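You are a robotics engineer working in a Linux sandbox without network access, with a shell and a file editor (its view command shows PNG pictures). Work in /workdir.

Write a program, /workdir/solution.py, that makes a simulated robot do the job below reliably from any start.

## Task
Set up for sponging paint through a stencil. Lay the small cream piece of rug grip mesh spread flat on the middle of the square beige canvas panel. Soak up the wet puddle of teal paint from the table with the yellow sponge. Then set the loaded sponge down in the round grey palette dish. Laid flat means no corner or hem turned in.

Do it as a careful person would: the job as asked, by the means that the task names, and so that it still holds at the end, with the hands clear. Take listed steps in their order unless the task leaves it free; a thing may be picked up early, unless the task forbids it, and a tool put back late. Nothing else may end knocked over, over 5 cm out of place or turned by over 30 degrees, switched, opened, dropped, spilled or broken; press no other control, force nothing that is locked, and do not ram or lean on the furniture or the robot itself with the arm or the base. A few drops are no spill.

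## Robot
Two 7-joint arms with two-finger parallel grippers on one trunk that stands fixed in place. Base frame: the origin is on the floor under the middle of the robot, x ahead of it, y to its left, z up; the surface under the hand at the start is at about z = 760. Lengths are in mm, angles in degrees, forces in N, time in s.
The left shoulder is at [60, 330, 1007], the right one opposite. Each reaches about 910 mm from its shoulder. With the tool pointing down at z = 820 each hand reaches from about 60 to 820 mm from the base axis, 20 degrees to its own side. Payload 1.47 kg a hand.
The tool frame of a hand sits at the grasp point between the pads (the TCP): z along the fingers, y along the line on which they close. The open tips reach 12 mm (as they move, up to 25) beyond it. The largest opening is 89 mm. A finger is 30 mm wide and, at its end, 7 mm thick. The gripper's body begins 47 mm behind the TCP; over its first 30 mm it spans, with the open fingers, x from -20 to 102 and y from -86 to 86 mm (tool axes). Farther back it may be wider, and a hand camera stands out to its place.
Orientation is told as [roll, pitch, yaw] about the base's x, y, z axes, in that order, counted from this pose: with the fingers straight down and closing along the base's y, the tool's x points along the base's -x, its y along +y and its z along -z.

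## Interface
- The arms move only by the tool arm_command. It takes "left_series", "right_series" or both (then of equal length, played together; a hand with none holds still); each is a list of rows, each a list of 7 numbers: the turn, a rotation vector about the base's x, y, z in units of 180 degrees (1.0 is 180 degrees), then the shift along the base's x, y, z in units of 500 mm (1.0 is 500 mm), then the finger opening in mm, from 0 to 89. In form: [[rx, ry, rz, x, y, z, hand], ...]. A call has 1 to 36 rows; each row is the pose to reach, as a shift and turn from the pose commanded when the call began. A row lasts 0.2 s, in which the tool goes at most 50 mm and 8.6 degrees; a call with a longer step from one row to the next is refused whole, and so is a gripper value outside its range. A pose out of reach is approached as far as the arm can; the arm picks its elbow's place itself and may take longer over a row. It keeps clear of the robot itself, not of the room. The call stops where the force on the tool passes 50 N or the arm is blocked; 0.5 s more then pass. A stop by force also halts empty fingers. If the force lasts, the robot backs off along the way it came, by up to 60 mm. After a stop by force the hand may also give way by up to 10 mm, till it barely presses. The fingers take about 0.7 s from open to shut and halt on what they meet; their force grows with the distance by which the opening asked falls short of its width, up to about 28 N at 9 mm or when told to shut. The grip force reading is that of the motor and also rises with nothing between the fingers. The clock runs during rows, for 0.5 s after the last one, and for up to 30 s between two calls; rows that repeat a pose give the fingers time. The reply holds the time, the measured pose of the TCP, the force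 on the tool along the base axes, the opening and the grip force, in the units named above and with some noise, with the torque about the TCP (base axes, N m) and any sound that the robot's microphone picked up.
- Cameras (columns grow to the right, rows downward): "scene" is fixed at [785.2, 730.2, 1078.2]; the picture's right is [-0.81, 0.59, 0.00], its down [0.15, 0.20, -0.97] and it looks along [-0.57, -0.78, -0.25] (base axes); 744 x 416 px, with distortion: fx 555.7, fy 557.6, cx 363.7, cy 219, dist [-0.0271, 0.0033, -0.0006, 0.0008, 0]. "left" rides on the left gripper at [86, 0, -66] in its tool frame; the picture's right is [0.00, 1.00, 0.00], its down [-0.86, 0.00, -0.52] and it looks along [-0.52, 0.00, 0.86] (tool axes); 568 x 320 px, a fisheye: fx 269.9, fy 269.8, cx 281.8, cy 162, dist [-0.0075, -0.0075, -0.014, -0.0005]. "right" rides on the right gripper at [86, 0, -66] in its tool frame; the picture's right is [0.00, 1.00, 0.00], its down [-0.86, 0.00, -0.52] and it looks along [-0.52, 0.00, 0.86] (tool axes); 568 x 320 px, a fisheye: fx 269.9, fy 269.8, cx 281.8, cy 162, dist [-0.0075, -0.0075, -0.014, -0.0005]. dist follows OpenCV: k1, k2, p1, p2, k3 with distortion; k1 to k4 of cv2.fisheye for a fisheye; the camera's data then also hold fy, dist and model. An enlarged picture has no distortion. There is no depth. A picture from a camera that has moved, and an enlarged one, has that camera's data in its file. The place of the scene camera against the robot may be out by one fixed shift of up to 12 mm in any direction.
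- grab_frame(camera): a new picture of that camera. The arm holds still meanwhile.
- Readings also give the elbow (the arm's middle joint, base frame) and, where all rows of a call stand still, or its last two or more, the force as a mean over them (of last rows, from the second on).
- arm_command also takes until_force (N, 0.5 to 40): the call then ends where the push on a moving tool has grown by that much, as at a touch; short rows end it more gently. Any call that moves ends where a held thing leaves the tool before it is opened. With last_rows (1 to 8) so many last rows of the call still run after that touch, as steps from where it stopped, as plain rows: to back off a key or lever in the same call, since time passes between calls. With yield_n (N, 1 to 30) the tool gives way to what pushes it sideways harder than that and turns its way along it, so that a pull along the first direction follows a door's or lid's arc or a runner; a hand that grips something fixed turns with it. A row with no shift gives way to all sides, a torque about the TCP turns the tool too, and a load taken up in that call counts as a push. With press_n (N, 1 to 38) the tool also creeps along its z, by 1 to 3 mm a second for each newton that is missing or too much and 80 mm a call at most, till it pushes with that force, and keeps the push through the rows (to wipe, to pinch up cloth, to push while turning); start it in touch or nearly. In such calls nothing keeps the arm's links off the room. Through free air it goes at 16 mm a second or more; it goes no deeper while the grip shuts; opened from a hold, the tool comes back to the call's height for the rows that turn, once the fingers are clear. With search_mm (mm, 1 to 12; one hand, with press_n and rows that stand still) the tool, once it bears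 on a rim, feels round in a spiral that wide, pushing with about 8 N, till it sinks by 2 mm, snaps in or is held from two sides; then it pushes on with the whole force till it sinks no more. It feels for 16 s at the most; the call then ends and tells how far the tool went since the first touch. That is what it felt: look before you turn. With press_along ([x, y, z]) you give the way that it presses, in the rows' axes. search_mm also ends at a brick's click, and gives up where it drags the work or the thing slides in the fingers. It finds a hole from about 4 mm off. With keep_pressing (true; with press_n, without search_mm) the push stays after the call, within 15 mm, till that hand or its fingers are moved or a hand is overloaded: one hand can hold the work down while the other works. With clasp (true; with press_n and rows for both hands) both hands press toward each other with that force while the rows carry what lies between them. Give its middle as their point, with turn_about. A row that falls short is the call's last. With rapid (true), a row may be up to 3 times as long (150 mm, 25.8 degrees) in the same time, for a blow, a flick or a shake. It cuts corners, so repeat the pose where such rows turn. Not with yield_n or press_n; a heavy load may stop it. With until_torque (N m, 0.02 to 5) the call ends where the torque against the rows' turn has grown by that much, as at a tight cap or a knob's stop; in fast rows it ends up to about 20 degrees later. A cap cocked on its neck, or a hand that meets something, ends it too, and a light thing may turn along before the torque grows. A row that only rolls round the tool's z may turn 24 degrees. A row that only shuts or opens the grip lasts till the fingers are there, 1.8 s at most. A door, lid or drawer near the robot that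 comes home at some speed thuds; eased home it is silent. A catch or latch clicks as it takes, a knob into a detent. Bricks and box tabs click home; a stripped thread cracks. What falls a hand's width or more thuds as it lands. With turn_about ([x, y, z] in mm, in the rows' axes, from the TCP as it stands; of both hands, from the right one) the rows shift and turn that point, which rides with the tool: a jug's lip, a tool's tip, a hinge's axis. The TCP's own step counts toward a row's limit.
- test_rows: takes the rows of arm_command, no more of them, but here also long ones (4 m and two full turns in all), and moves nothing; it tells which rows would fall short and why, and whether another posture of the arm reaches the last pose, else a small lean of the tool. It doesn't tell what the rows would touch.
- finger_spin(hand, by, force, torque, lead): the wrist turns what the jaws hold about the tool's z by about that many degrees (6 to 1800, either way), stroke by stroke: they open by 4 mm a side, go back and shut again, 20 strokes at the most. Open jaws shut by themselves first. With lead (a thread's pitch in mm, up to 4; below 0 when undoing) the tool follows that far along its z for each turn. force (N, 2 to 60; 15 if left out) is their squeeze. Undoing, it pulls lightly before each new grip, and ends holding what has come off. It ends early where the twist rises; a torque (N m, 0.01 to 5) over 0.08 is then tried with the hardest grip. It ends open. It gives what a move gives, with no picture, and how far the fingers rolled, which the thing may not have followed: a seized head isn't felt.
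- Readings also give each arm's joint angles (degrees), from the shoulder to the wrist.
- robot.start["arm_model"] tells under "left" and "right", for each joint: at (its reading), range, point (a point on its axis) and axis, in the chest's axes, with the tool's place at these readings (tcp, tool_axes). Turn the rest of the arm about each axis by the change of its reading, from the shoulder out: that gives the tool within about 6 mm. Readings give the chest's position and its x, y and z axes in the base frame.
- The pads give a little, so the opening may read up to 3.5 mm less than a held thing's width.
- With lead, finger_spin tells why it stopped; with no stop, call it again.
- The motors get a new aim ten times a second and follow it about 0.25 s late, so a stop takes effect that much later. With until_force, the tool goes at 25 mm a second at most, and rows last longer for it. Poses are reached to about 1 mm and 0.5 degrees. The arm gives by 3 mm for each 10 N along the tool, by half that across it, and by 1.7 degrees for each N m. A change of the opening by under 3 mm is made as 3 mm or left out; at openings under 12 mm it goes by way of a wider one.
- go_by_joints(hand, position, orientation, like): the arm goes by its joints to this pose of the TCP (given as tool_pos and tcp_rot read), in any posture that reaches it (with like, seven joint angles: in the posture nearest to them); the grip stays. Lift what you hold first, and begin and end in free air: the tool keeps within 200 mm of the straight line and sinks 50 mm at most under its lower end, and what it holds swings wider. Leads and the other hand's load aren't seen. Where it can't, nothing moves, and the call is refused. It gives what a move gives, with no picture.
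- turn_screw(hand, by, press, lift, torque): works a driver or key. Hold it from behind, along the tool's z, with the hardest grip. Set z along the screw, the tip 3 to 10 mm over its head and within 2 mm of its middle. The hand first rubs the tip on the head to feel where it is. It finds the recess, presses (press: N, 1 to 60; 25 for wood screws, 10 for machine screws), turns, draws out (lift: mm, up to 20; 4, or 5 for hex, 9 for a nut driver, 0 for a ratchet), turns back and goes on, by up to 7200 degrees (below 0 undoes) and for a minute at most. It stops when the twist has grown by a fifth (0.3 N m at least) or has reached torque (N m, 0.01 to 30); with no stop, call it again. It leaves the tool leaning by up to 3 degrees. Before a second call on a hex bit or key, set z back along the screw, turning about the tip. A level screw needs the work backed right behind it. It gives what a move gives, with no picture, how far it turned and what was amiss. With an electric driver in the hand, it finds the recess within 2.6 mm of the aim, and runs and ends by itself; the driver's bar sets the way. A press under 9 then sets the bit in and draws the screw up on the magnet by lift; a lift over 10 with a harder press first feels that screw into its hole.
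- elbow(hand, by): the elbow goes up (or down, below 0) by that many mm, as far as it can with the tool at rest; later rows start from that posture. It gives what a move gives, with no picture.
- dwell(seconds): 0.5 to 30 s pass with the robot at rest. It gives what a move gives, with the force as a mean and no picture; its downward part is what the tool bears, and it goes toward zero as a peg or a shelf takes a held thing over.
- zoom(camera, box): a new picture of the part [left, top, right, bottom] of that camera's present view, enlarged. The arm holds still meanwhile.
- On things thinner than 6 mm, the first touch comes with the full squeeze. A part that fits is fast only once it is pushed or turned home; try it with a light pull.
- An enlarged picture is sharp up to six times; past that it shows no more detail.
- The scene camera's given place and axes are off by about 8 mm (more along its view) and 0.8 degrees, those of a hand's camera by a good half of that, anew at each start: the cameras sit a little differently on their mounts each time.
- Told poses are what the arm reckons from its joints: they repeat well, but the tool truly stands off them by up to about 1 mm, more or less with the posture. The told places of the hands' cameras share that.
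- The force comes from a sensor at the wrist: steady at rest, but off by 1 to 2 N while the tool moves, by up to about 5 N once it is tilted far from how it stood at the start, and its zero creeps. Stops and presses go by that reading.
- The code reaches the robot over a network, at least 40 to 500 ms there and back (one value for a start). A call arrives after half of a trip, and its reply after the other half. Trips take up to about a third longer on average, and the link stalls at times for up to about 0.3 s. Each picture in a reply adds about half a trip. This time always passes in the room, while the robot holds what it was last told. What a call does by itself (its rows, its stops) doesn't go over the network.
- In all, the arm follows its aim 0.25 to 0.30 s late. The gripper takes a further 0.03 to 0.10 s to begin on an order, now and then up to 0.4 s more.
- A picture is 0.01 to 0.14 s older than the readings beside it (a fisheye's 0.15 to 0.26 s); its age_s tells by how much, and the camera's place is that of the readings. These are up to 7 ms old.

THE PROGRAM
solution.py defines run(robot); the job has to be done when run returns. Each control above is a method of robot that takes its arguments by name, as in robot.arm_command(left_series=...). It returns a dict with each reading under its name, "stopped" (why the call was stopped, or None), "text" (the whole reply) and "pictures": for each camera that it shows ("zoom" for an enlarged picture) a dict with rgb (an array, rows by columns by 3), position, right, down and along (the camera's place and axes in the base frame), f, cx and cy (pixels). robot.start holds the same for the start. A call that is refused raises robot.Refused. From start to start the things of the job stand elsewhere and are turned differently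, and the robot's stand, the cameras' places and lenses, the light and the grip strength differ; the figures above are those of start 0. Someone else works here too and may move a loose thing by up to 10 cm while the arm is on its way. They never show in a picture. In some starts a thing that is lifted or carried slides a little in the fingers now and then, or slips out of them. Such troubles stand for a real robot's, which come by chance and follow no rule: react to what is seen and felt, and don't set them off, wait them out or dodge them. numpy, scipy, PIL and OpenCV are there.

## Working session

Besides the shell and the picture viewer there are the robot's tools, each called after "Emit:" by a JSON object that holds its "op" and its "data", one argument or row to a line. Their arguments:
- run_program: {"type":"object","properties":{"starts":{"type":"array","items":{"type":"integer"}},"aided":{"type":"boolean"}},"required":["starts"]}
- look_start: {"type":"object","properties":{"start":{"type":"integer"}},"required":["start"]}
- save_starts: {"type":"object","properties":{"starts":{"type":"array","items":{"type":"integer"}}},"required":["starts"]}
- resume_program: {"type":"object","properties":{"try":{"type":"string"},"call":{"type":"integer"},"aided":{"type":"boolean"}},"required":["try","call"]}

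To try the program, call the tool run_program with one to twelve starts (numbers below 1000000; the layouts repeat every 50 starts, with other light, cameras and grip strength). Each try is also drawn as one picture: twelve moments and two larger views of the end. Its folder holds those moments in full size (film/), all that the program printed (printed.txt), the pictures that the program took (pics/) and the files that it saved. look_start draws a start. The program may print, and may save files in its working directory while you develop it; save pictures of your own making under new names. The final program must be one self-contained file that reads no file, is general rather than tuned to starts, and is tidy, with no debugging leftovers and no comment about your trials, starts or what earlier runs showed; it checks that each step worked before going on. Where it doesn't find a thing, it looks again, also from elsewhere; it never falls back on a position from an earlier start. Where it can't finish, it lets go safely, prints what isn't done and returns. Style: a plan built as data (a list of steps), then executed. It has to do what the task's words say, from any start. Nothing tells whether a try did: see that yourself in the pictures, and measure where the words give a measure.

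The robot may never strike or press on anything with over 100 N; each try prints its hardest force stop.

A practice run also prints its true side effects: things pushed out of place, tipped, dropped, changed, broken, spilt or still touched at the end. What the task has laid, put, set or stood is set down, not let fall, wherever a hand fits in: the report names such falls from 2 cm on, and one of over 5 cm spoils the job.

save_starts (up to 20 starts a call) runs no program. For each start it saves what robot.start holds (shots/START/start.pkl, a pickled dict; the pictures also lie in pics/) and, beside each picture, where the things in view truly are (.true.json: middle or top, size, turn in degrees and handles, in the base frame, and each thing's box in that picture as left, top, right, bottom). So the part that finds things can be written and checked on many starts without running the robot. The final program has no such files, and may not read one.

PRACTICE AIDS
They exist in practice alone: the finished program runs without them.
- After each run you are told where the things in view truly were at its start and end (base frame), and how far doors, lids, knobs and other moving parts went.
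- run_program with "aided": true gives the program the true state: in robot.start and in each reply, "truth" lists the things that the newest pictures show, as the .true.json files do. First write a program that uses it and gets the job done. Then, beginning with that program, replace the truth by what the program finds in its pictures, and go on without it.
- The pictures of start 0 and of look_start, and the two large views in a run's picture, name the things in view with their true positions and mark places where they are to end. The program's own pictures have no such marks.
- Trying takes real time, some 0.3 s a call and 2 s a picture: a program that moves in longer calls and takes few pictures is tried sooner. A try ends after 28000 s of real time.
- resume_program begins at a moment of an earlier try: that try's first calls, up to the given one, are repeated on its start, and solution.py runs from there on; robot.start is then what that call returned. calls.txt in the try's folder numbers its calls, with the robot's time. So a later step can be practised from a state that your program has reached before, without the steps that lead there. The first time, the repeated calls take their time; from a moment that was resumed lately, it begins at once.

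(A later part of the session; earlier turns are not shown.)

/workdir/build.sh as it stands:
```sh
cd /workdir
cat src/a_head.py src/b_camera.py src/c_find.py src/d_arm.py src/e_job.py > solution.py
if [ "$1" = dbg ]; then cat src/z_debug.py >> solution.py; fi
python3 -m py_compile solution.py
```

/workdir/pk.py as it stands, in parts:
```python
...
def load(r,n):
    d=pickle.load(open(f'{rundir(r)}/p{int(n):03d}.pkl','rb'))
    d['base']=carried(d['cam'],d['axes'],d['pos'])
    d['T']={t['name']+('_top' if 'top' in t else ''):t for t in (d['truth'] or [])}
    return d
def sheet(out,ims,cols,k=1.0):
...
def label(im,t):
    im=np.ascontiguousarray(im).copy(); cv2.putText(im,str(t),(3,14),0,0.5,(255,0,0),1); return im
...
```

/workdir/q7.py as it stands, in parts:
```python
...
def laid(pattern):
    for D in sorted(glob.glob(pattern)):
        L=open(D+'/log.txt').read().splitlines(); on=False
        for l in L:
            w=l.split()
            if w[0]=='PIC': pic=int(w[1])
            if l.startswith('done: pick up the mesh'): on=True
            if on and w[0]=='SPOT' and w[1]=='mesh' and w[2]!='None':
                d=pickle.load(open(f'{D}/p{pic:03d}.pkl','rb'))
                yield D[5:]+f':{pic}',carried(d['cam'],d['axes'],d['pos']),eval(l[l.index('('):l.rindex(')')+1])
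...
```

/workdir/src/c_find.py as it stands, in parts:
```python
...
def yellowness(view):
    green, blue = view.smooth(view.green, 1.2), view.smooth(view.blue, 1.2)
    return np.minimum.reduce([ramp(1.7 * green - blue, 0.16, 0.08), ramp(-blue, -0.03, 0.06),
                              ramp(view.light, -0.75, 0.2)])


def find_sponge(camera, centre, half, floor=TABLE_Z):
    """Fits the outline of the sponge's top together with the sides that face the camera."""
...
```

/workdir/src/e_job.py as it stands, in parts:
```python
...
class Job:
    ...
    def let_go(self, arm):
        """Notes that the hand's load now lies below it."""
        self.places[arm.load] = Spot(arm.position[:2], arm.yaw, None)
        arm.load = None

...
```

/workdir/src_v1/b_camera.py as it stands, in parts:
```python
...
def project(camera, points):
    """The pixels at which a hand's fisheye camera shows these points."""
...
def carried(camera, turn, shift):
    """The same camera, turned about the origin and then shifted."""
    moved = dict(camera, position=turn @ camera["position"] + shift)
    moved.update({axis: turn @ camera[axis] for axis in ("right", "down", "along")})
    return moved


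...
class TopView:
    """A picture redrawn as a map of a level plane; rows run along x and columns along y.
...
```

Emit:
{"op": "run_program", "data": {
  "starts": [22,23,24,25,26,27,28,29],
  "aided": true
}}

```text
start 22: the program ran to its end; ended at 205 s after 129 calls; force stops 0; side effects: none; picture: runs/014_start22/film.png
truly, at the start (base frame, mm): rug grip mesh middle [445.0, 170.0, 761.0], its own corners [[422.0, 203.0, 761.0], [411.0, 148.0, 761.0], [472.0, 136.0, 761.0], [483.0, 191.0, 761.0]], 100% lying open; canvas face top [425.0, -310.0, 764.0], turned -90.0 degrees; sponge middle [332.0, -77.0, 774.0]; palette top [374.0, 530.0, 764.0], turned -6.0 degrees; canvas panel middle [425.0, -310.0, 762.0], turned -90.0 degrees; brayer roller middle [600.0, -315.0, 775.0], turned to 0.3 degrees (shut 0.0, open 360.0); palette middle [374.0, 530.0, 769.0], turned -6.0 degrees
truly, at the end (base frame, mm): rug grip mesh middle [428.0, -308.0, 765.0], its own corners [[452.0, -276.0, 765.0], [397.0, -282.0, 765.0], [404.0, -344.0, 765.0], [459.0, -338.0, 765.0]], 100% lying open; canvas face top [425.0, -310.0, 764.0], turned -90.0 degrees; sponge middle [373.0, 525.0, 778.0]; palette top [374.0, 530.0, 764.0], turned -6.0 degrees; palette middle [374.0, 530.0, 769.0], turned -6.0 degrees; canvas panel middle [425.0, -310.0, 762.0], turned -90.0 degrees; brayer middle [595.0, -381.0, 771.0], turned 86.0 degrees; brayer roller middle [600.0, -315.0, 775.0], turned to 0.3 degrees (shut 0.0, open 360.0)
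truly, parts that move: brayer roller turns from 0 (shut) to 360 (open) degrees: 0.3 at the start, 0.3 to 0.3 on the way, 0.3 at the end; white paint flip lid turns from 0 (shut) to 160 (open) degrees: -0 at the start, -0 to -0 on the way, -0 at the end; teal paint flip lid turns from 0 (shut) to 160 (open) degrees: -0 at the start, -0 to -0 on the way, -0 at the end; sepia ink pad lid turns from 0 (shut) to 170 (open) degrees: -0 at the start, -0 to -0 on the way, -0 at the end
FAULT moved {'mesh': (70, 70), 'canvas': (-70, 70), 'sponge': (70, -70), 'dish': (-70, -70)}
setback: lay the mesh flat on the middle of the canvas: the canvas is out of this arm's reach

start 23: the program ran to its end; ended at 167 s after 105 calls; force stops 0; side effects: none; picture: runs/014_start23/film.png
truly, at the start (base frame, mm): rug grip mesh middle [445.0, 120.0, 761.0], its own corners [[422.0, 153.0, 761.0], [411.0, 98.0, 761.0], [472.0, 86.0, 761.0], [483.0, 141.0, 761.0]], 100% lying open; canvas face top [425.0, -360.0, 764.0], turned -90.0 degrees; sponge middle [386.0, -179.0, 774.0]; palette top [423.0, 491.0, 764.0], turned -117.0 degrees; canvas panel middle [425.0, -360.0, 762.0], turned -90.0 degrees; brayer roller middle [600.0, -365.0, 775.0], turned to 0.3 degrees (shut 0.0, open 360.0); brayer middle [595.0, -431.0, 771.0], turned 86.0 degrees; gear stamp middle [715.0, -355.0, 773.0], turned -86.0 degrees; clock stamp middle [710.0, -430.0, 773.0], turned -97.0 degrees
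truly, at the end (base frame, mm): rug grip mesh middle [423.0, -358.0, 765.0], its own corners [[454.0, -333.0, 765.0], [399.0, -325.0, 765.0], [391.0, -387.0, 765.0], [446.0, -394.0, 765.0]], 100% lying open; canvas face top [425.0, -360.0, 764.0], turned -90.0 degrees; sponge middle [424.0, 488.0, 778.0]; palette top [423.0, 491.0, 764.0], turned -117.0 degrees; palette middle [423.0, 491.0, 769.0], turned -117.0 degrees; canvas panel middle [425.0, -360.0, 762.0], turned -90.0 degrees; brayer middle [595.0, -431.0, 771.0], turned 86.0 degrees; brayer roller middle [600.0, -365.0, 775.0], turned to 0.3 degrees (shut 0.0, open 360.0)
truly, parts that move: brayer roller turns from 0 (shut) to 360 (open) degrees: 0.3 at the start, 0.3 to 0.3 on the way, 0.3 at the end; white paint flip lid turns from 0 (shut) to 160 (open) degrees: -0 at the start, -0 to -0 on the way, -0 at the end; teal paint flip lid turns from 0 (shut) to 160 (open) degrees: -0 at the start, -0 to -0 on the way, -0 at the end; sepia ink pad lid turns from 0 (shut) to 170 (open) degrees: -0 at the start, -0 to -0 on the way, -0 at the end; heat tool switch slides from 0 (shut) to 12 (open) mm: 0 at the start, 0 to 0 on the way, 0 at the end
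FAULT moved {'mesh': (-100, 0), 'canvas': (0, -100), 'sponge': (-100, 0), 'dish': (0, 100)}

start 24: the program ran to its end; ended at 172 s after 121 calls; force stops 0; side effects: none; picture: runs/014_start24/film.png
truly, at the start (base frame, mm): rug grip mesh middle [495.0, 170.0, 761.0], its own corners [[472.0, 203.0, 761.0], [461.0, 148.0, 761.0], [522.0, 136.0, 761.0], [533.0, 191.0, 761.0]], 100% lying open; canvas face top [475.0, -310.0, 764.0], turned -90.0 degrees; sponge middle [503.0, -137.0, 774.0]; palette top [522.0, 496.0, 764.0], turned 93.0 degrees; canvas panel middle [475.0, -310.0, 762.0], turned -90.0 degrees; brayer roller middle [650.0, -315.0, 775.0], turned to 0.3 degrees (shut 0.0, open 360.0); palette middle [522.0, 496.0, 769.0], turned 93.0 degrees; brayer middle [645.0, -381.0, 771.0], turned 86.0 degrees; gear stamp middle [765.0, -305.0, 773.0], turned -86.0 degrees
truly, at the end (base frame, mm): rug grip mesh middle [474.0, -309.0, 765.0], its own corners [[500.0, -279.0, 765.0], [445.0, -281.0, 765.0], [447.0, -343.0, 765.0], [503.0, -341.0, 765.0]], 100% lying open; canvas face top [475.0, -310.0, 764.0], turned -90.0 degrees; sponge middle [520.0, 488.0, 778.0]; palette top [522.0, 496.0, 764.0], turned 93.0 degrees; canvas panel middle [475.0, -310.0, 762.0], turned -90.0 degrees; palette middle [522.0, 496.0, 769.0], turned 93.0 degrees; brayer middle [645.0, -381.0, 771.0], turned 86.0 degrees; brayer roller middle [650.0, -315.0, 775.0], turned to 0.3 degrees (shut 0.0, open 360.0)
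truly, parts that move: brayer roller turns from 0 (shut) to 360 (open) degrees: 0.3 at the start, 0.3 to 0.3 on the way, 0.3 at the end; sepia ink pad lid turns from 0 (shut) to 170 (open) degrees: -0 at the start, -0 to -0 on the way, -0 at the end; teal paint flip lid turns from 0 (shut) to 160 (open) degrees: -0 at the start, -0 to -0 on the way, -0 at the end; white paint flip lid turns from 0 (shut) to 160 (open) degrees: -0 at the start, -0 to -0 on the way, -0 at the end
FAULT drop_mesh (10, 75)
setback: lay the mesh flat on the middle of the canvas: the mesh is not in the right hand
FAULT drop_sponge (0, -66)
setback: set the sponge down in the dish: the sponge is not in the left hand

start 25: the program ran to its end; ended at 223 s after 140 calls; force stops 0; side effects: none; picture: runs/014_start25/film.png
truly, at the start (base frame, mm): rug grip mesh middle [395.0, 170.0, 761.0], its own corners [[372.0, 203.0, 761.0], [361.0, 148.0, 761.0], [422.0, 136.0, 761.0], [433.0, 191.0, 761.0]], 100% lying open; canvas face top [375.0, -310.0, 764.0], turned -90.0 degrees; sponge middle [284.0, -188.0, 774.0]; palette top [418.0, 457.0, 764.0], turned 167.0 degrees; canvas panel middle [375.0, -310.0, 762.0], turned -90.0 degrees; brayer roller middle [550.0, -315.0, 775.0], turned to 0.3 degrees (shut 0.0, open 360.0); brayer middle [545.0, -381.0, 771.0], turned 86.0 degrees; gear stamp middle [665.0, -305.0, 773.0], turned -86.0 degrees; palette middle [418.0, 457.0, 769.0], turned 167.0 degrees; clock stamp middle [660.0, -380.0, 773.0], turned -97.0 degrees; journal page middle [699.0, 68.0, 761.0], its own corners [[570.0, 159.0, 761.0], [581.0, -23.0, 761.0], [823.0, -13.0, 761.0], [820.0, 169.0, 761.0]], 100% lying open; craft mat middle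 [703.0, 60.0, 760.0], its own corners [[500.0, 312.0, 760.0], [500.0, -192.0, 760.0], [906.0, -192.0, 760.0], [906.0, 312.0, 760.0]], 100% lying open
truly, at the end (base frame, mm): rug grip mesh middle [375.0, -308.0, 765.0], its own corners [[403.0, -280.0, 765.0], [347.0, -280.0, 765.0], [347.0, -342.0, 765.0], [403.0, -342.0, 765.0]], 100% lying open; canvas face top [375.0, -310.0, 764.0], turned -90.0 degrees; sponge middle [418.0, 456.0, 778.0]; palette top [418.0, 457.0, 764.0], turned 167.0 degrees; palette middle [418.0, 457.0, 769.0], turned 167.0 degrees; canvas panel middle [375.0, -310.0, 762.0], turned -90.0 degrees; brayer middle [545.0, -381.0, 771.0], turned 86.0 degrees; brayer roller middle [550.0, -315.0, 775.0], turned to 0.3 degrees (shut 0.0, open 360.0); flat brush middle [614.0, 556.0, 766.0], turned -4.0 degrees; clock stamp middle [660.0, -380.0, 773.0], turned -97.0 degrees; narrow brush middle [609.0, 601.0, 766.0], turned 3.0 degrees
truly, parts that move: brayer roller turns from 0 (shut) to 360 (open) degrees: 0.3 at the start, 0.3 to 0.3 on the way, 0.3 at the end; white paint flip lid turns from 0 (shut) to 160 (open) degrees: -0 at the start, -0 to -0 on the way, -0 at the end; teal paint flip lid turns from 0 (shut) to 160 (open) degrees: -0 at the start, -0 to -0 on the way, -0 at the end; sepia ink pad lid turns from 0 (shut) to 170 (open) degrees: -0 at the start, -0 to -0 on the way, -0 at the end
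FAULT pinch_off (10, 22, 0)
setback: lay the mesh flat on the middle of the canvas: the check failed
FAULT grip_off (0, 30, 0)
setback: pick up the sponge: the sponge is not in the left hand

start 26: the program crashed; ended at 401 s after 307 calls; force stops 0; side effects: none; picture: runs/014_start26/film.png
truly, at the start (base frame, mm): rug grip mesh middle [445.0, 120.0, 761.0], its own corners [[422.0, 153.0, 761.0], [411.0, 98.0, 761.0], [472.0, 86.0, 761.0], [483.0, 141.0, 761.0]], 100% lying open; canvas face top [425.0, -360.0, 764.0], turned -90.0 degrees; sponge middle [422.0, -168.0, 774.0]; palette top [420.0, 387.0, 764.0], turned -134.0 degrees; brayer roller middle [600.0, -365.0, 775.0], turned to 0.3 degrees (shut 0.0, open 360.0); gear stamp middle [715.0, -355.0, 773.0], turned -86.0 degrees; canvas panel middle [425.0, -360.0, 762.0], turned -90.0 degrees; brayer middle [595.0, -431.0, 771.0], turned 86.0 degrees; clock stamp middle [710.0, -430.0, 773.0], turned -97.0 degrees; sepia ink pad lid middle [824.0, -385.0, 776.0], turned to -0.0 degrees (shut 0.0, open 170.0); sepia ink pad middle [827.0, -385.0, 767.0], turned -90.0 degrees; teal paint flip lid middle [872.0, -146.0, 855.0], turned to -0.0 degrees (shut 0.0, open 160.0); bottle cap middle [873.0, -145.0, 846.0], turned -23.0 degrees; white paint flip lid middle [881.0, -113.0, 855.0], turned to -0.0 degrees (shut 0.0, open 160.0); bottle cap middle [881.0, -112.0, 846.0], turned -13.0 degrees; paint bottle middle [873.0, -145.0, 805.0], turned -23.0 degrees
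truly, at the end (base frame, mm): rug grip mesh middle [427.0, -360.0, 765.0], its own corners [[454.0, -330.0, 765.0], [398.0, -332.0, 765.0], [400.0, -394.0, 765.0], [456.0, -392.0, 765.0]], 100% lying open; canvas face top [425.0, -360.0, 764.0], turned -90.0 degrees; sponge middle [464.0, 412.0, 790.0]; palette top [420.0, 387.0, 764.0], turned -134.0 degrees; canvas panel middle [425.0, -360.0, 762.0], turned -90.0 degrees; palette middle [420.0, 387.0, 769.0], turned -134.0 degrees; brayer middle [595.0, -431.0, 771.0], turned 86.0 degrees; brayer roller middle [600.0, -365.0, 775.0], turned to 0.3 degrees (shut 0.0, open 360.0)
truly, parts that move: brayer roller turns from 0 (shut) to 360 (open) degrees: 0.3 at the start, 0.3 to 0.3 on the way, 0.3 at the end; sepia ink pad lid turns from 0 (shut) to 170 (open) degrees: -0 at the start, -0 to -0 on the way, -0 at the end; teal paint flip lid turns from 0 (shut) to 160 (open) degrees: -0 at the start, -0 to -0 on the way, -0 at the end; white paint flip lid turns from 0 (shut) to 160 (open) degrees: -0 at the start, -0 to -0 on the way, -0 at the end
FAULT lay_off (0, -70)
setback: lay the mesh flat on the middle of the canvas: the check failed
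FAULT set_off (50, 30)
setback: set the sponge down in the dish: the check failed
setback: pick up the sponge: the sponge does not stay in view
setback: pick up the sponge: the sponge does not stay in view
setback: pick up the sponge: the sponge does not stay in view
setback: pick up the sponge: the sponge does not stay in view
setback: pick up the sponge: the sponge does not stay in view
Traceback (most recent call last):
  File "solution.py", line 1081, in run
    _run(robot)
    ~~~~^^^^^^^
  File "solution.py", line 1031, in run
    _run0(robot)
    ~~~~~^^^^^^^
  File "solution.py", line 962, in run
    step.do(job)
    ~~~~~~~^^^^^
  File "solution.py", line 819, in pick_up_sponge
    job.take("sponge", goals, grip_sponge, release_sponge)
    ~~~~~~~~^^^^^^^^^^^^^^^^^^^^^^^^^^^^^^^^^^^^^^^^^^^^^^
  File "solution.py", line 715, in take
    spot = self.settle_over(arm, thing, CLOSE_LOOK_Z[thing], arm.yaw_along)
  File "solution.py", line 652, in settle_over
    spot = self.locate(arm, thing, z, yaw)
  File "solution.py", line 643, in locate
    self.search([thing])
    ~~~~~~~~~~~^^^^^^^^^
  File "solution.py", line 622, in search
    cameras = self.overview(*lookout)
  File "solution.py", line 614, in overview
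    arm.travel(xy, z, arm.easy_yaw(xy, 20), pitch, slack=np.inf)
    ~~~~~~~~~~^^^^^^^^^^^^^^^^^^^^^^^^^^^^^^^^^^^^^^^^^^^^^^^^^^
  File "solution.py", line 495, in travel
    self.move(self.within_reach(xy, z), z, yaw, pitch, None if self.load else OPEN,
    ~~~~~~~~~^^^^^^^^^^^^^^^^^^^^^^^^^^^^^^^^^^^^^^^^^^^^^^^^^^^^^^^^^^^^^^^^^^^^^^
  File "solution.py", line 484, in move
    stopped = self.play(rows + rows[-1:] * (2 if slack < 3 else 0))
  File "solution.py", line 1048, in play
    if self.readings['time_s'] > 400: raise RuntimeError('dev time cap')
                                      ^^^^^^^^^^^^^^^^^^^^^^^^^^^^^^^^^^
RuntimeError: dev time cap

start 27: the program ran to its end; ended at 203 s after 118 calls; force stops 0; side effects: none; picture: runs/014_start27/film.png
truly, at the start (base frame, mm): rug grip mesh middle [495.0, 220.0, 761.0], its own corners [[472.0, 253.0, 761.0], [461.0, 198.0, 761.0], [522.0, 186.0, 761.0], [533.0, 241.0, 761.0]], 100% lying open; canvas face top [475.0, -260.0, 764.0], turned -90.0 degrees; sponge middle [366.0, -114.0, 774.0]; palette top [422.0, 494.0, 764.0], turned -50.0 degrees; canvas panel middle [475.0, -260.0, 762.0], turned -90.0 degrees; brayer roller middle [650.0, -265.0, 775.0], turned to 0.3 degrees (shut 0.0, open 360.0); brayer middle [645.0, -331.0, 771.0], turned 86.0 degrees; palette middle [422.0, 494.0, 769.0], turned -50.0 degrees; gear stamp middle [765.0, -255.0, 773.0], turned -86.0 degrees
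truly, at the end (base frame, mm): rug grip mesh middle [472.0, -258.0, 765.0], its own corners [[499.0, -229.0, 765.0], [444.0, -229.0, 765.0], [444.0, -291.0, 765.0], [500.0, -291.0, 765.0]], 100% lying open; canvas face top [475.0, -260.0, 764.0], turned -90.0 degrees; sponge middle [421.0, 493.0, 778.0]; palette top [422.0, 494.0, 764.0], turned -50.0 degrees; palette middle [422.0, 494.0, 769.0], turned -50.0 degrees; canvas panel middle [475.0, -260.0, 762.0], turned -90.0 degrees; brayer middle [645.0, -331.0, 771.0], turned 86.0 degrees
truly, parts that move: brayer roller turns from 0 (shut) to 360 (open) degrees: 0.3 at the start, 0.3 to 0.3 on the way, 0.3 at the end; sepia ink pad lid turns from 0 (shut) to 170 (open) degrees: -0 at the start, -0 to -0 on the way, -0 at the end
FAULT lay_low 10
FAULT drop_over_puddle 1
setback: soak up the puddle: the sponge is not in the left hand

start 28: the program ran to its end; ended at 193 s after 133 calls; force stops 0; side effects: none; picture: runs/014_start28/film.png
truly, at the start (base frame, mm): rug grip mesh middle [445.0, 120.0, 761.0], its own corners [[422.0, 153.0, 761.0], [411.0, 98.0, 761.0], [472.0, 86.0, 761.0], [483.0, 141.0, 761.0]], 100% lying open; canvas face top [425.0, -360.0, 764.0], turned -90.0 degrees; sponge middle [323.0, -205.0, 774.0]; palette top [438.0, 529.0, 764.0], turned 150.0 degrees; brayer roller middle [600.0, -365.0, 775.0], turned to 0.3 degrees (shut 0.0, open 360.0); canvas panel middle [425.0, -360.0, 762.0], turned -90.0 degrees; brayer middle [595.0, -431.0, 771.0], turned 86.0 degrees; gear stamp middle [715.0, -355.0, 773.0], turned -86.0 degrees; clock stamp middle [710.0, -430.0, 773.0], turned -97.0 degrees; sepia ink pad lid middle [824.0, -385.0, 776.0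], turned to -0.0 degrees (shut 0.0, open 170.0); sepia ink pad middle [827.0, -385.0, 767.0], turned -90.0 degrees; teal paint flip lid middle [872.0, -146.0, 855.0], turned to -0.0 degrees (shut 0.0, open 160.0); bottle cap middle [873.0, -145.0, 846.0], turned -23.0 degrees; journal page middle [749.0, 18.0, 761.0], its own corners [[620.0, 109.0, 761.0], [631.0, -73.0, 761.0], [873.0, -63.0, 761.0], [870.0, 119.0, 761.0]], 100% lying open; craft mat middle [753.0, 10.0, 760.0], its own corners [[550.0, 262.0, 760.0], [550.0, -242.0, 760.0], [956.0, -242.0, 760.0], [956.0, 262.0, 760.0]], 100% lying open; white paint flip lid middle [881.0, -113.0, 855.0], turned to -0.0 degrees (shut 0.0, open 160.0)
truly, at the end (base frame, mm): rug grip mesh middle [426.0, -361.0, 765.0], its own corners [[452.0, -331.0, 765.0], [397.0, -334.0, 765.0], [400.0, -396.0, 765.0], [456.0, -393.0, 765.0]], 100% lying open; canvas face top [425.0, -359.0, 764.0], turned -90.0 degrees; sponge middle [437.0, 528.0, 778.0]; palette top [438.0, 529.0, 764.0], turned 150.0 degrees; canvas panel middle [425.0, -359.0, 762.0], turned -90.0 degrees; palette middle [438.0, 529.0, 769.0], turned 150.0 degrees; brayer middle [595.0, -431.0, 771.0], turned 86.0 degrees; brayer roller middle [600.0, -365.0, 775.0], turned to 0.3 degrees (shut 0.0, open 360.0)
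truly, parts that move: brayer roller turns from 0 (shut) to 360 (open) degrees: 0.3 at the start, 0.3 to 0.3 on the way, 0.3 at the end; sepia ink pad lid turns from 0 (shut) to 170 (open) degrees: -0 at the start, -0 to -0 on the way, -0 at the end; teal paint flip lid turns from 0 (shut) to 160 (open) degrees: -0 at the start, -0 to -0 on the way, -0 at the end; white paint flip lid turns from 0 (shut) to 160 (open) degrees: -0 at the start, -0 to -0 on the way, -0 at the end
FAULT pinch_off (22, 0, 0)
setback: lay the mesh flat on the middle of the canvas: the check failed
FAULT grip_high 12
setback: soak up the puddle: the sponge is not in the left hand

start 29: the program ran to its end; ended at 314 s after 165 calls; force stops 0; side effects: none; picture: runs/014_start29/film.png
truly, at the start (base frame, mm): rug grip mesh middle [495.0, 170.0, 761.0], its own corners [[472.0, 203.0, 761.0], [461.0, 148.0, 761.0], [522.0, 136.0, 761.0], [533.0, 191.0, 761.0]], 100% lying open; canvas face top [475.0, -310.0, 764.0], turned -90.0 degrees; sponge middle [514.0, -100.0, 774.0]; palette top [409.0, 314.0, 764.0], turned -140.0 degrees; canvas panel middle [475.0, -310.0, 762.0], turned -90.0 degrees; palette middle [409.0, 314.0, 769.0], turned -140.0 degrees; brayer roller middle [650.0, -315.0, 775.0], turned to 0.3 degrees (shut 0.0, open 360.0); brayer middle [645.0, -381.0, 771.0], turned 86.0 degrees
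truly, at the end (base frame, mm): rug grip mesh middle [451.0, 4.0, 761.0], its own corners [[482.0, 30.0, 761.0], [426.0, 36.0, 761.0], [420.0, -26.0, 761.0], [476.0, -32.0, 761.0]], 100% lying open; canvas face top [475.0, -310.0, 764.0], turned -90.0 degrees; sponge middle [514.0, -100.0, 774.0]; palette top [409.0, 314.0, 764.0], turned -140.0 degrees; palette middle [409.0, 314.0, 769.0], turned -140.0 degrees; canvas panel middle [475.0, -310.0, 762.0], turned -90.0 degrees; brayer middle [645.0, -381.0, 771.0], turned 86.0 degrees; brayer roller middle [650.0, -315.0, 775.0], turned to 0.3 degrees (shut 0.0, open 360.0)
truly, parts that move: brayer roller turns from 0 (shut) to 360 (open) degrees: 0.3 at the start, 0.3 to 0.3 on the way, 0.3 at the end; sepia ink pad lid turns from 0 (shut) to 170 (open) degrees: -0 at the start, -0 to -0 on the way, -0 at the end
FAULT drop_mesh (-20, 310)
setback: lay the mesh flat on the middle of the canvas: the mesh is not in the right hand
setback: pick up the mesh: nowhere to be seen: mesh
setback: pick up the mesh: nowhere to be seen: mesh
setback: pick up the mesh: nowhere to be seen: mesh
setback: pick up the mesh: nowhere to be seen: mesh
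setback: pick up the mesh: nowhere to be seen: mesh
setback: pick up the mesh: nowhere to be seen: mesh
not done: pick up the mesh; lay the mesh flat on the middle of the canvas; pick up the sponge; soak up the puddle; set the sponge down in the dish; see that the mesh has stayed in place; clear the hands
```

```bash
cd /workdir && sh build.sh dbg && grep -n -B8 -m1 "setback" runs/014_start22/log.txt | cut -c1-130; echo; grep -A22 -m1 "FAULT set_off" runs/014_start26/log.txt | grep -v " n[0-9]" | cut -c1-120; grep -A16 "setback: set the" runs/014_start26/log.txt | cut -c1-110; echo; grep -A7 -m1 "setback" runs/014_start29/log.txt | cut -c1-110; grep -B6 "setback: soak" runs/014_start28/log.txt | cut -c1-140
```

```text
34-done: pick up the mesh
35-   28.5 l n12  [512.8, 65.5, 836.9] [0.4, 0.4, 84.4] F[-0.4, 0.3, -0.1] gap 10.8 gf 0.1 j7 -73.3 
36-   31.0 l n9  [465.4, -138.2, 836.5] [-0.2, -0.3, 42.7] F[-0.8, 0.2, -0.1] gap 10.8 gf 0.1 j7 -91.8 
37-   33.0 l n7  [354.2, -240.8, 836.9] [0.3, -0.2, 1.3] F[0.4, 0.4, 0.1] gap 10.8 gf 0.4 j7 -115.6 
38-   33.9 l n1  [352.5, -240.2, 837.5] [-0.2, 0.2, 0.8] F[-0.2, 0.2, -0.4] gap 10.8 gf 0.0 j7 -116.3 
39-   PIC 7 left mesh [352.0, -241.0, 809.0] top 822.0 low [791.0, 805.0, 793.0, 799.0]
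40-   HOLDS mesh True
41-   SPOT canvas ([424.0, -313.4], -1.0, '') err [-1.  -3.4] top None
42:setback: lay the mesh flat on the middle of the canvas: the canvas is out of this arm's reach

FAULT set_off (50, 30)
   PIC 28 left 
   SPOT dish ([422.0, 385.8], 0.0, '') err [ 2.  -1.2] top None
   PIC 29 left 
   SPOT sponge None 
   PIC 30 left 
   SPOT sponge None 
   PIC 31 left 
   SPOT sponge ([467.0, 410.8], 57.0, '') err [ 3.  -1.2] top 816.0
   PIC 32 left 
   SPOT dish ([422.0, 384.8], 0.0, '') err [ 2.  -2.2] top None
   PIC 33 left 
   SPOT sponge None 
setback: set the sponge down in the dish: the check failed
   218.3 l n8  [468.7, 415.0, 910.0] [0.0, -0.2, 56.7] F[-0.1, 0.1, -0.1] gap 88.8 gf 0.1 j7 -135.7 
   PIC 38 left 
   SPOT sponge ([468.8, 417.7], 59.0, '') err [4.8 5.7] top 816.0
   220.8 l n2  [468.1, 418.9, 838.1] [-0.1, 0.1, 58.9] F[-0.3, 0.2, 0.1] gap 88.8 gf 0.0 j7 -133.3 
   PIC 39 left 
   SPOT sponge None 
   222.2 l n1  [467.8, 418.7, 870.4] [-0.2, 0.1, 58.9] F[-0.4, -0.1, 0.0] gap 88.8 gf 0.1 j7 -133.8 
   223.8 l n4  [469.8, 417.6, 897.9] [0.1, 24.9, 59.0] F[-0.1, 0.0, 0.0] gap 88.8 gf 0.0 j7 -147.7 
   PIC 40 left 
   SPOT sponge ([465.3, 410.2], 54.0, '') err [ 1.3 -1.8] top 816.0
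   225.8 l n4  [464.9, 410.2, 837.6] [0.0, 0.1, 54.1] F[-0.2, 0.0, 0.0] gap 88.8 gf 0.0 j7 -137.1 
   PIC 41 left 
   SPOT sponge None 
   227.1 l n1  [464.3, 410.4, 870.1] [0.1, -0.1, 54.2] F[-0.3, 0.2, -0.3] gap 88.8 gf 0.0 j7 -137.3 
   229.4 l n4  [465.3, 409.8, 897.9] [0.0, 25.1, 54.0] F[-0.1, 0.2, -0.1] gap 88.8 gf 0.1 j7 -150.7 
   PIC 42 left 

setback: lay the mesh flat on the middle of the canvas: the mesh is not in the right hand
   PIC 7 right mesh [451.0, 4.0, 761.0] top 761.0 low [761.0, 761.0, 761.0, 761.0]
   HOLDS mesh False
   32.5 r n1  [474.2, -310.2, 870.1] [0.3, 0.0, -91.2] F[0.2, 0.0, -0.1] gap 11.3 gf 0.0 j7 -106.8 
   33.9 r n1  [474.0, -311.5, 909.5] [-0.1, -0.3, -91.3] F[-0.1, -0.2, -0.1] gap 88.8 gf 0.0 j7 -107.2 
   PIC 8 right 
   SPOT mesh None 
   35.8 r n4  [474.3, -310.6, 971.2] [0.1, 25.1, -91.3] F[0.1, -1.0, 0.3] gap 88.8 gf 0.1 j7 -120.1 
   PIC 19 left sponge rel [-1.4  0.8 38.1]
   HOLDS sponge True
done: pick up the sponge
   93.6 l n5  [426.3, -153.3, 832.0] [0.1, 0.0, 1.5] F[0.2, 0.0, -0.1] gap 32.4 gf 1.0 j7 -123.2 
   PIC 20 left sponge rel [-0.7  0.2 38. ]
   HOLDS sponge False
setback: soak up the puddle: the sponge is not in the left hand
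```

```bash
cd /workdir && python3 - <<'E'
exec(open('pk.py').read().split("if __name__")[0])
ims=[]
for s,ns in((26,(29,38,39)),(29,(10,12,14)),(28,(19,20,21))):
    for n in ns: ims.append(label(pickle.load(open(f'runs/014_start{s}/p{n:03d}.pkl','rb'))['cam']['rgb'],f'{s}:{n}'))
sheet('v/t.png',ims,3,0.9)
E
grep -A14 "setback: soak" runs/014_start28/log.txt | cut -c1-120
```

```text
setback: soak up the puddle: the sponge is not in the left hand
   PIC 21 left sponge rel [-0.7  0.2 38. ]
   HOLDS sponge False
   95.5 l n1  [425.6, -153.0, 869.6] [0.0, -0.1, 1.5] F[0.5, 0.2, -0.2] gap 32.4 gf 1.1 j7 -124.0 
   97.7 l n1  [426.8, -154.0, 910.6] [-0.2, -0.2, 1.4] F[0.1, -0.2, 0.0] gap 88.3 gf 0.1 j7 -124.0 
   PIC 22 left 
   SPOT sponge ([422.5, -146.6], -4.0, '') err [-0.5 -0.6] top 788.0
   99.1 l n2  [423.5, -146.5, 838.8] [-0.2, 0.2, -3.7] F[0.8, 0.1, 0.5] gap 88.3 gf 0.1 j7 -128.7 
   PIC 23 left 
   SPOT sponge ([421.5, -145.9], -3.0, '') err [-1.5  0.1] top 788.0
   100.6 l n3  [420.4, -145.3, 837.7] [0.0, 0.2, -3.2] F[0.2, -0.1, -0.2] gap 57.6 gf 0.1 j7 -127.9 
   102.1 l n4  [420.9, -145.6, 796.9] [0.3, -0.2, -3.2] F[0.0, -0.3, 0.0] gap 57.6 gf 0.0 j7 -126.9 
   103.7 l n4  [420.7, -146.0, 798.3] [0.2, -0.3, -3.2] F[-0.3, 0.1, 2.4] gap 31.2 gf 5.4 j7 -126.9 
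   105.0 l n3  [419.9, -145.5, 830.8] [0.0, 0.2, -3.2] F[0.3, 0.1, -0.1] gap 31.2 gf 3.9 j7 -128.3 
   PIC 24 left sponge rel [-3.2  0.7 25.8]
```

View /workdir/v/t.png

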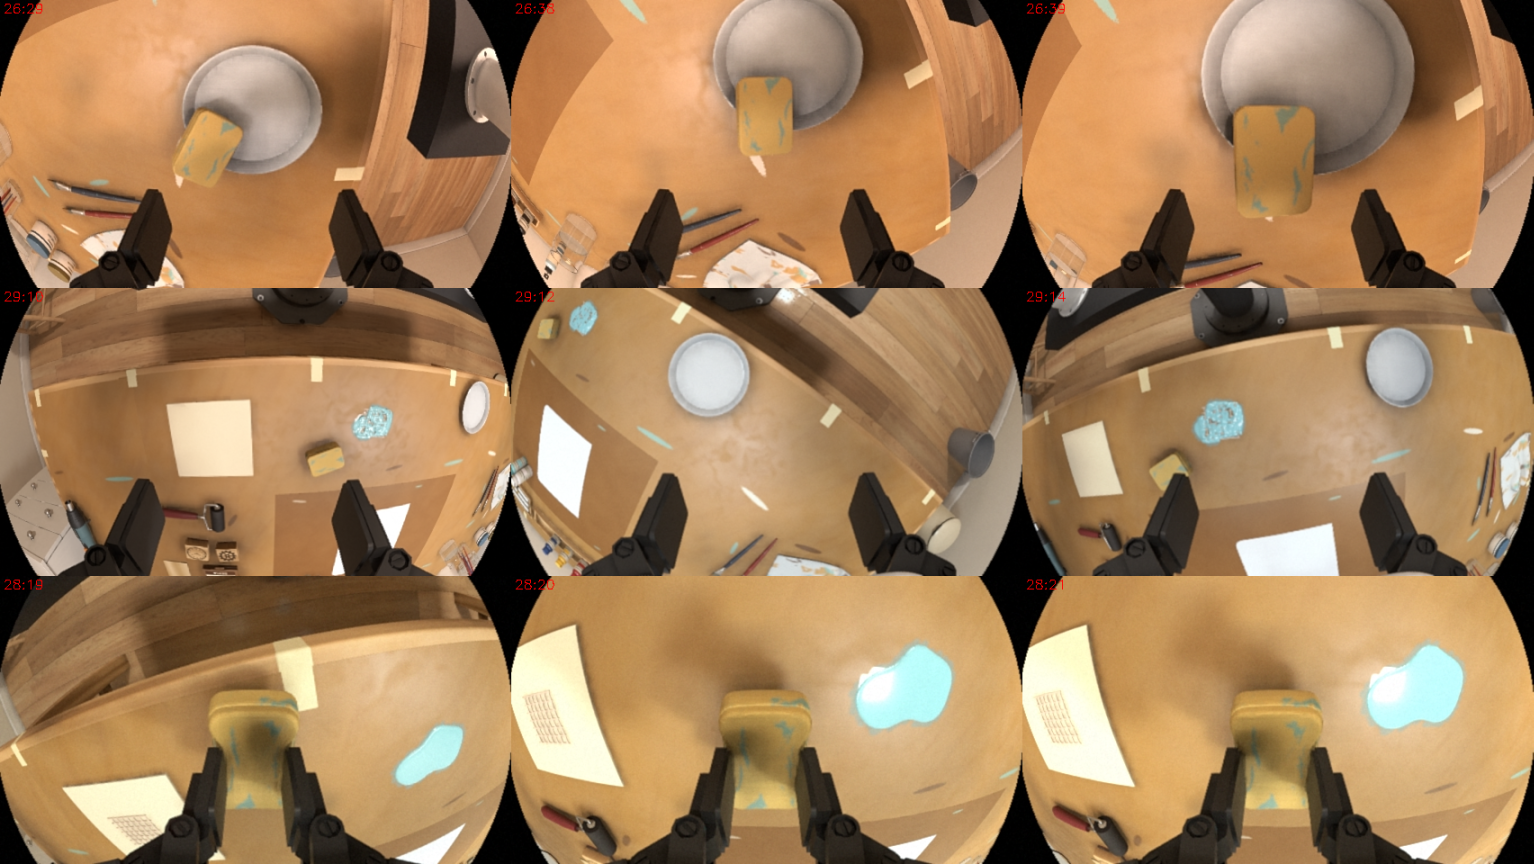

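```bash
cd /workdir && python3 - <<'E'
import glob,re,numpy as np
o=[]
for D in sorted(glob.glob('runs/01[123]_*')):
    g=[float(l.split(' gf ')[1].split()[0]) for l in open(D+'/log.txt') if ' gf ' in l and 30.5<float(l.split(' gap ')[1].split()[0])<34.5]
    o.append((min(g),max(g)))
print(o)
E
cat > q8.py <<'E'
exec(open('pk.py').read().split("if __name__")[0])
_bf=best_fit; last=[0]
def best_fit(*a,**k):
    r=_bf(*a,**k); last[:]=[r[1],r[0]]; return r
ims=[]
for n in (29,30,33,38,39,41):
    d=pickle.load(open(f'runs/014_start26/p{n:03d}.pkl','rb')); c=carried(d['cam'],d['axes'],d['pos']); o=[]
    for fl in(760,769,775):
        find_sponge(c,np.array([440.,400]),140,fl); o.append((round(last[0],2),last[1].xy.round(),last[1].yaw))
    print(n,o); V=TopView(c,797,[464,412],70,0.7)
    ims+= [np.uint8(255*yellowness(V)),np.uint8(np.clip(128+400*(1.7*V.green-V.blue-0.16),0,255)),np.uint8(np.clip(128+800*(-V.blue+0.03),0,255))]
sheet('v/t.png',ims,9,0.8)
# agreement statistics: true sightings and best false ones
T=[];Fa=[]
for D in sorted(glob.glob('runs/013_*')):
    L=open(D+'/log.txt').read().splitlines(); seen=set()
    for l in L:
        w=l.split()
        if w[0]=='PIC': pic=int(w[1])
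        if w[0]=='SPOT' and w[1]=='sponge' and w[2]!='None' and pic>2:
            d=pickle.load(open(f'{D}/p{pic:03d}.pkl','rb')); c=carried(d['cam'],d['axes'],d['pos']); xy=np.array(eval(l[l.index('['):l.index(']')+1]))
            find_sponge(c,xy,140,764 if xy[1]>250 else 760); T.append(round(last[0],2))
    for pic in(1,2):
        d=pickle.load(open(f'{D}/p{pic:03d}.pkl','rb')); c=carried(d['cam'],d['axes'],d['pos'])
        r=find_sponge(c,np.array([460,c['position'][1]]),np.array([270,440]))
        if r:
            px=project(c,np.r_[r.xy,780]); m=np.zeros(c['clear'].shape,np.uint8); cv2.circle(m,tuple(np.int32(px)),38,1,-1); c['clear']=c['clear']&(m==0)
            find_sponge(c,np.array([460,c['position'][1]]),np.array([270,440]))
        Fa.append(round(last[0],2))
print(np.sort(T)); print(np.sort(Fa))
E
python3 q8.py
```

```text
29 [(np.float32(0.61), array([473., 423.]), 54.0), (np.float32(0.73), array([470., 418.]), 59.0), (np.float32(0.8), array([468., 414.]), 63.0)]
30 [(np.float32(0.46), array([467., 417.]), 61.0), (np.float32(0.53), array([467., 414.]), 63.0), (np.float32(0.55), array([467., 411.]), 63.0)]
33 [(np.float32(0.58), array([470., 418.]), 54.0), (np.float32(0.7), array([469., 421.]), 68.0), (np.float32(0.8), array([467., 415.]), 65.0)]
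38 [(np.float32(0.7), array([471., 419.]), 59.0), (np.float32(0.78), array([467., 415.]), 58.0), (np.float32(0.81), array([465., 412.]), 59.0)]
39 [(np.float32(0.37), array([479., 431.]), 55.0), (np.float32(0.43), array([467., 415.]), 56.0), (np.float32(0.52), array([467., 414.]), 57.0)]
41 [(np.float32(0.52), array([481., 440.]), -20.0), (np.float32(0.54), array([468., 417.]), 55.0), (np.float32(0.62), array([466., 414.]), 57.0)]
[0.79 0.82 0.83 0.83 0.85 0.85 0.86 0.87 0.87 0.87 0.88 0.88 0.88 0.89 0.9  0.91 0.91 0.92 0.92 0.92 0.93 0.93 0.94 0.94]
[0. 0. 0. 0. 0. 0. 0. 0. 0. 0. 0. 0. 0. 0. 0. 0.]Traceback (most recent call last):
  File "<stdin>", line 5, in <module>
ValueError: min() iterable argument is empty
```

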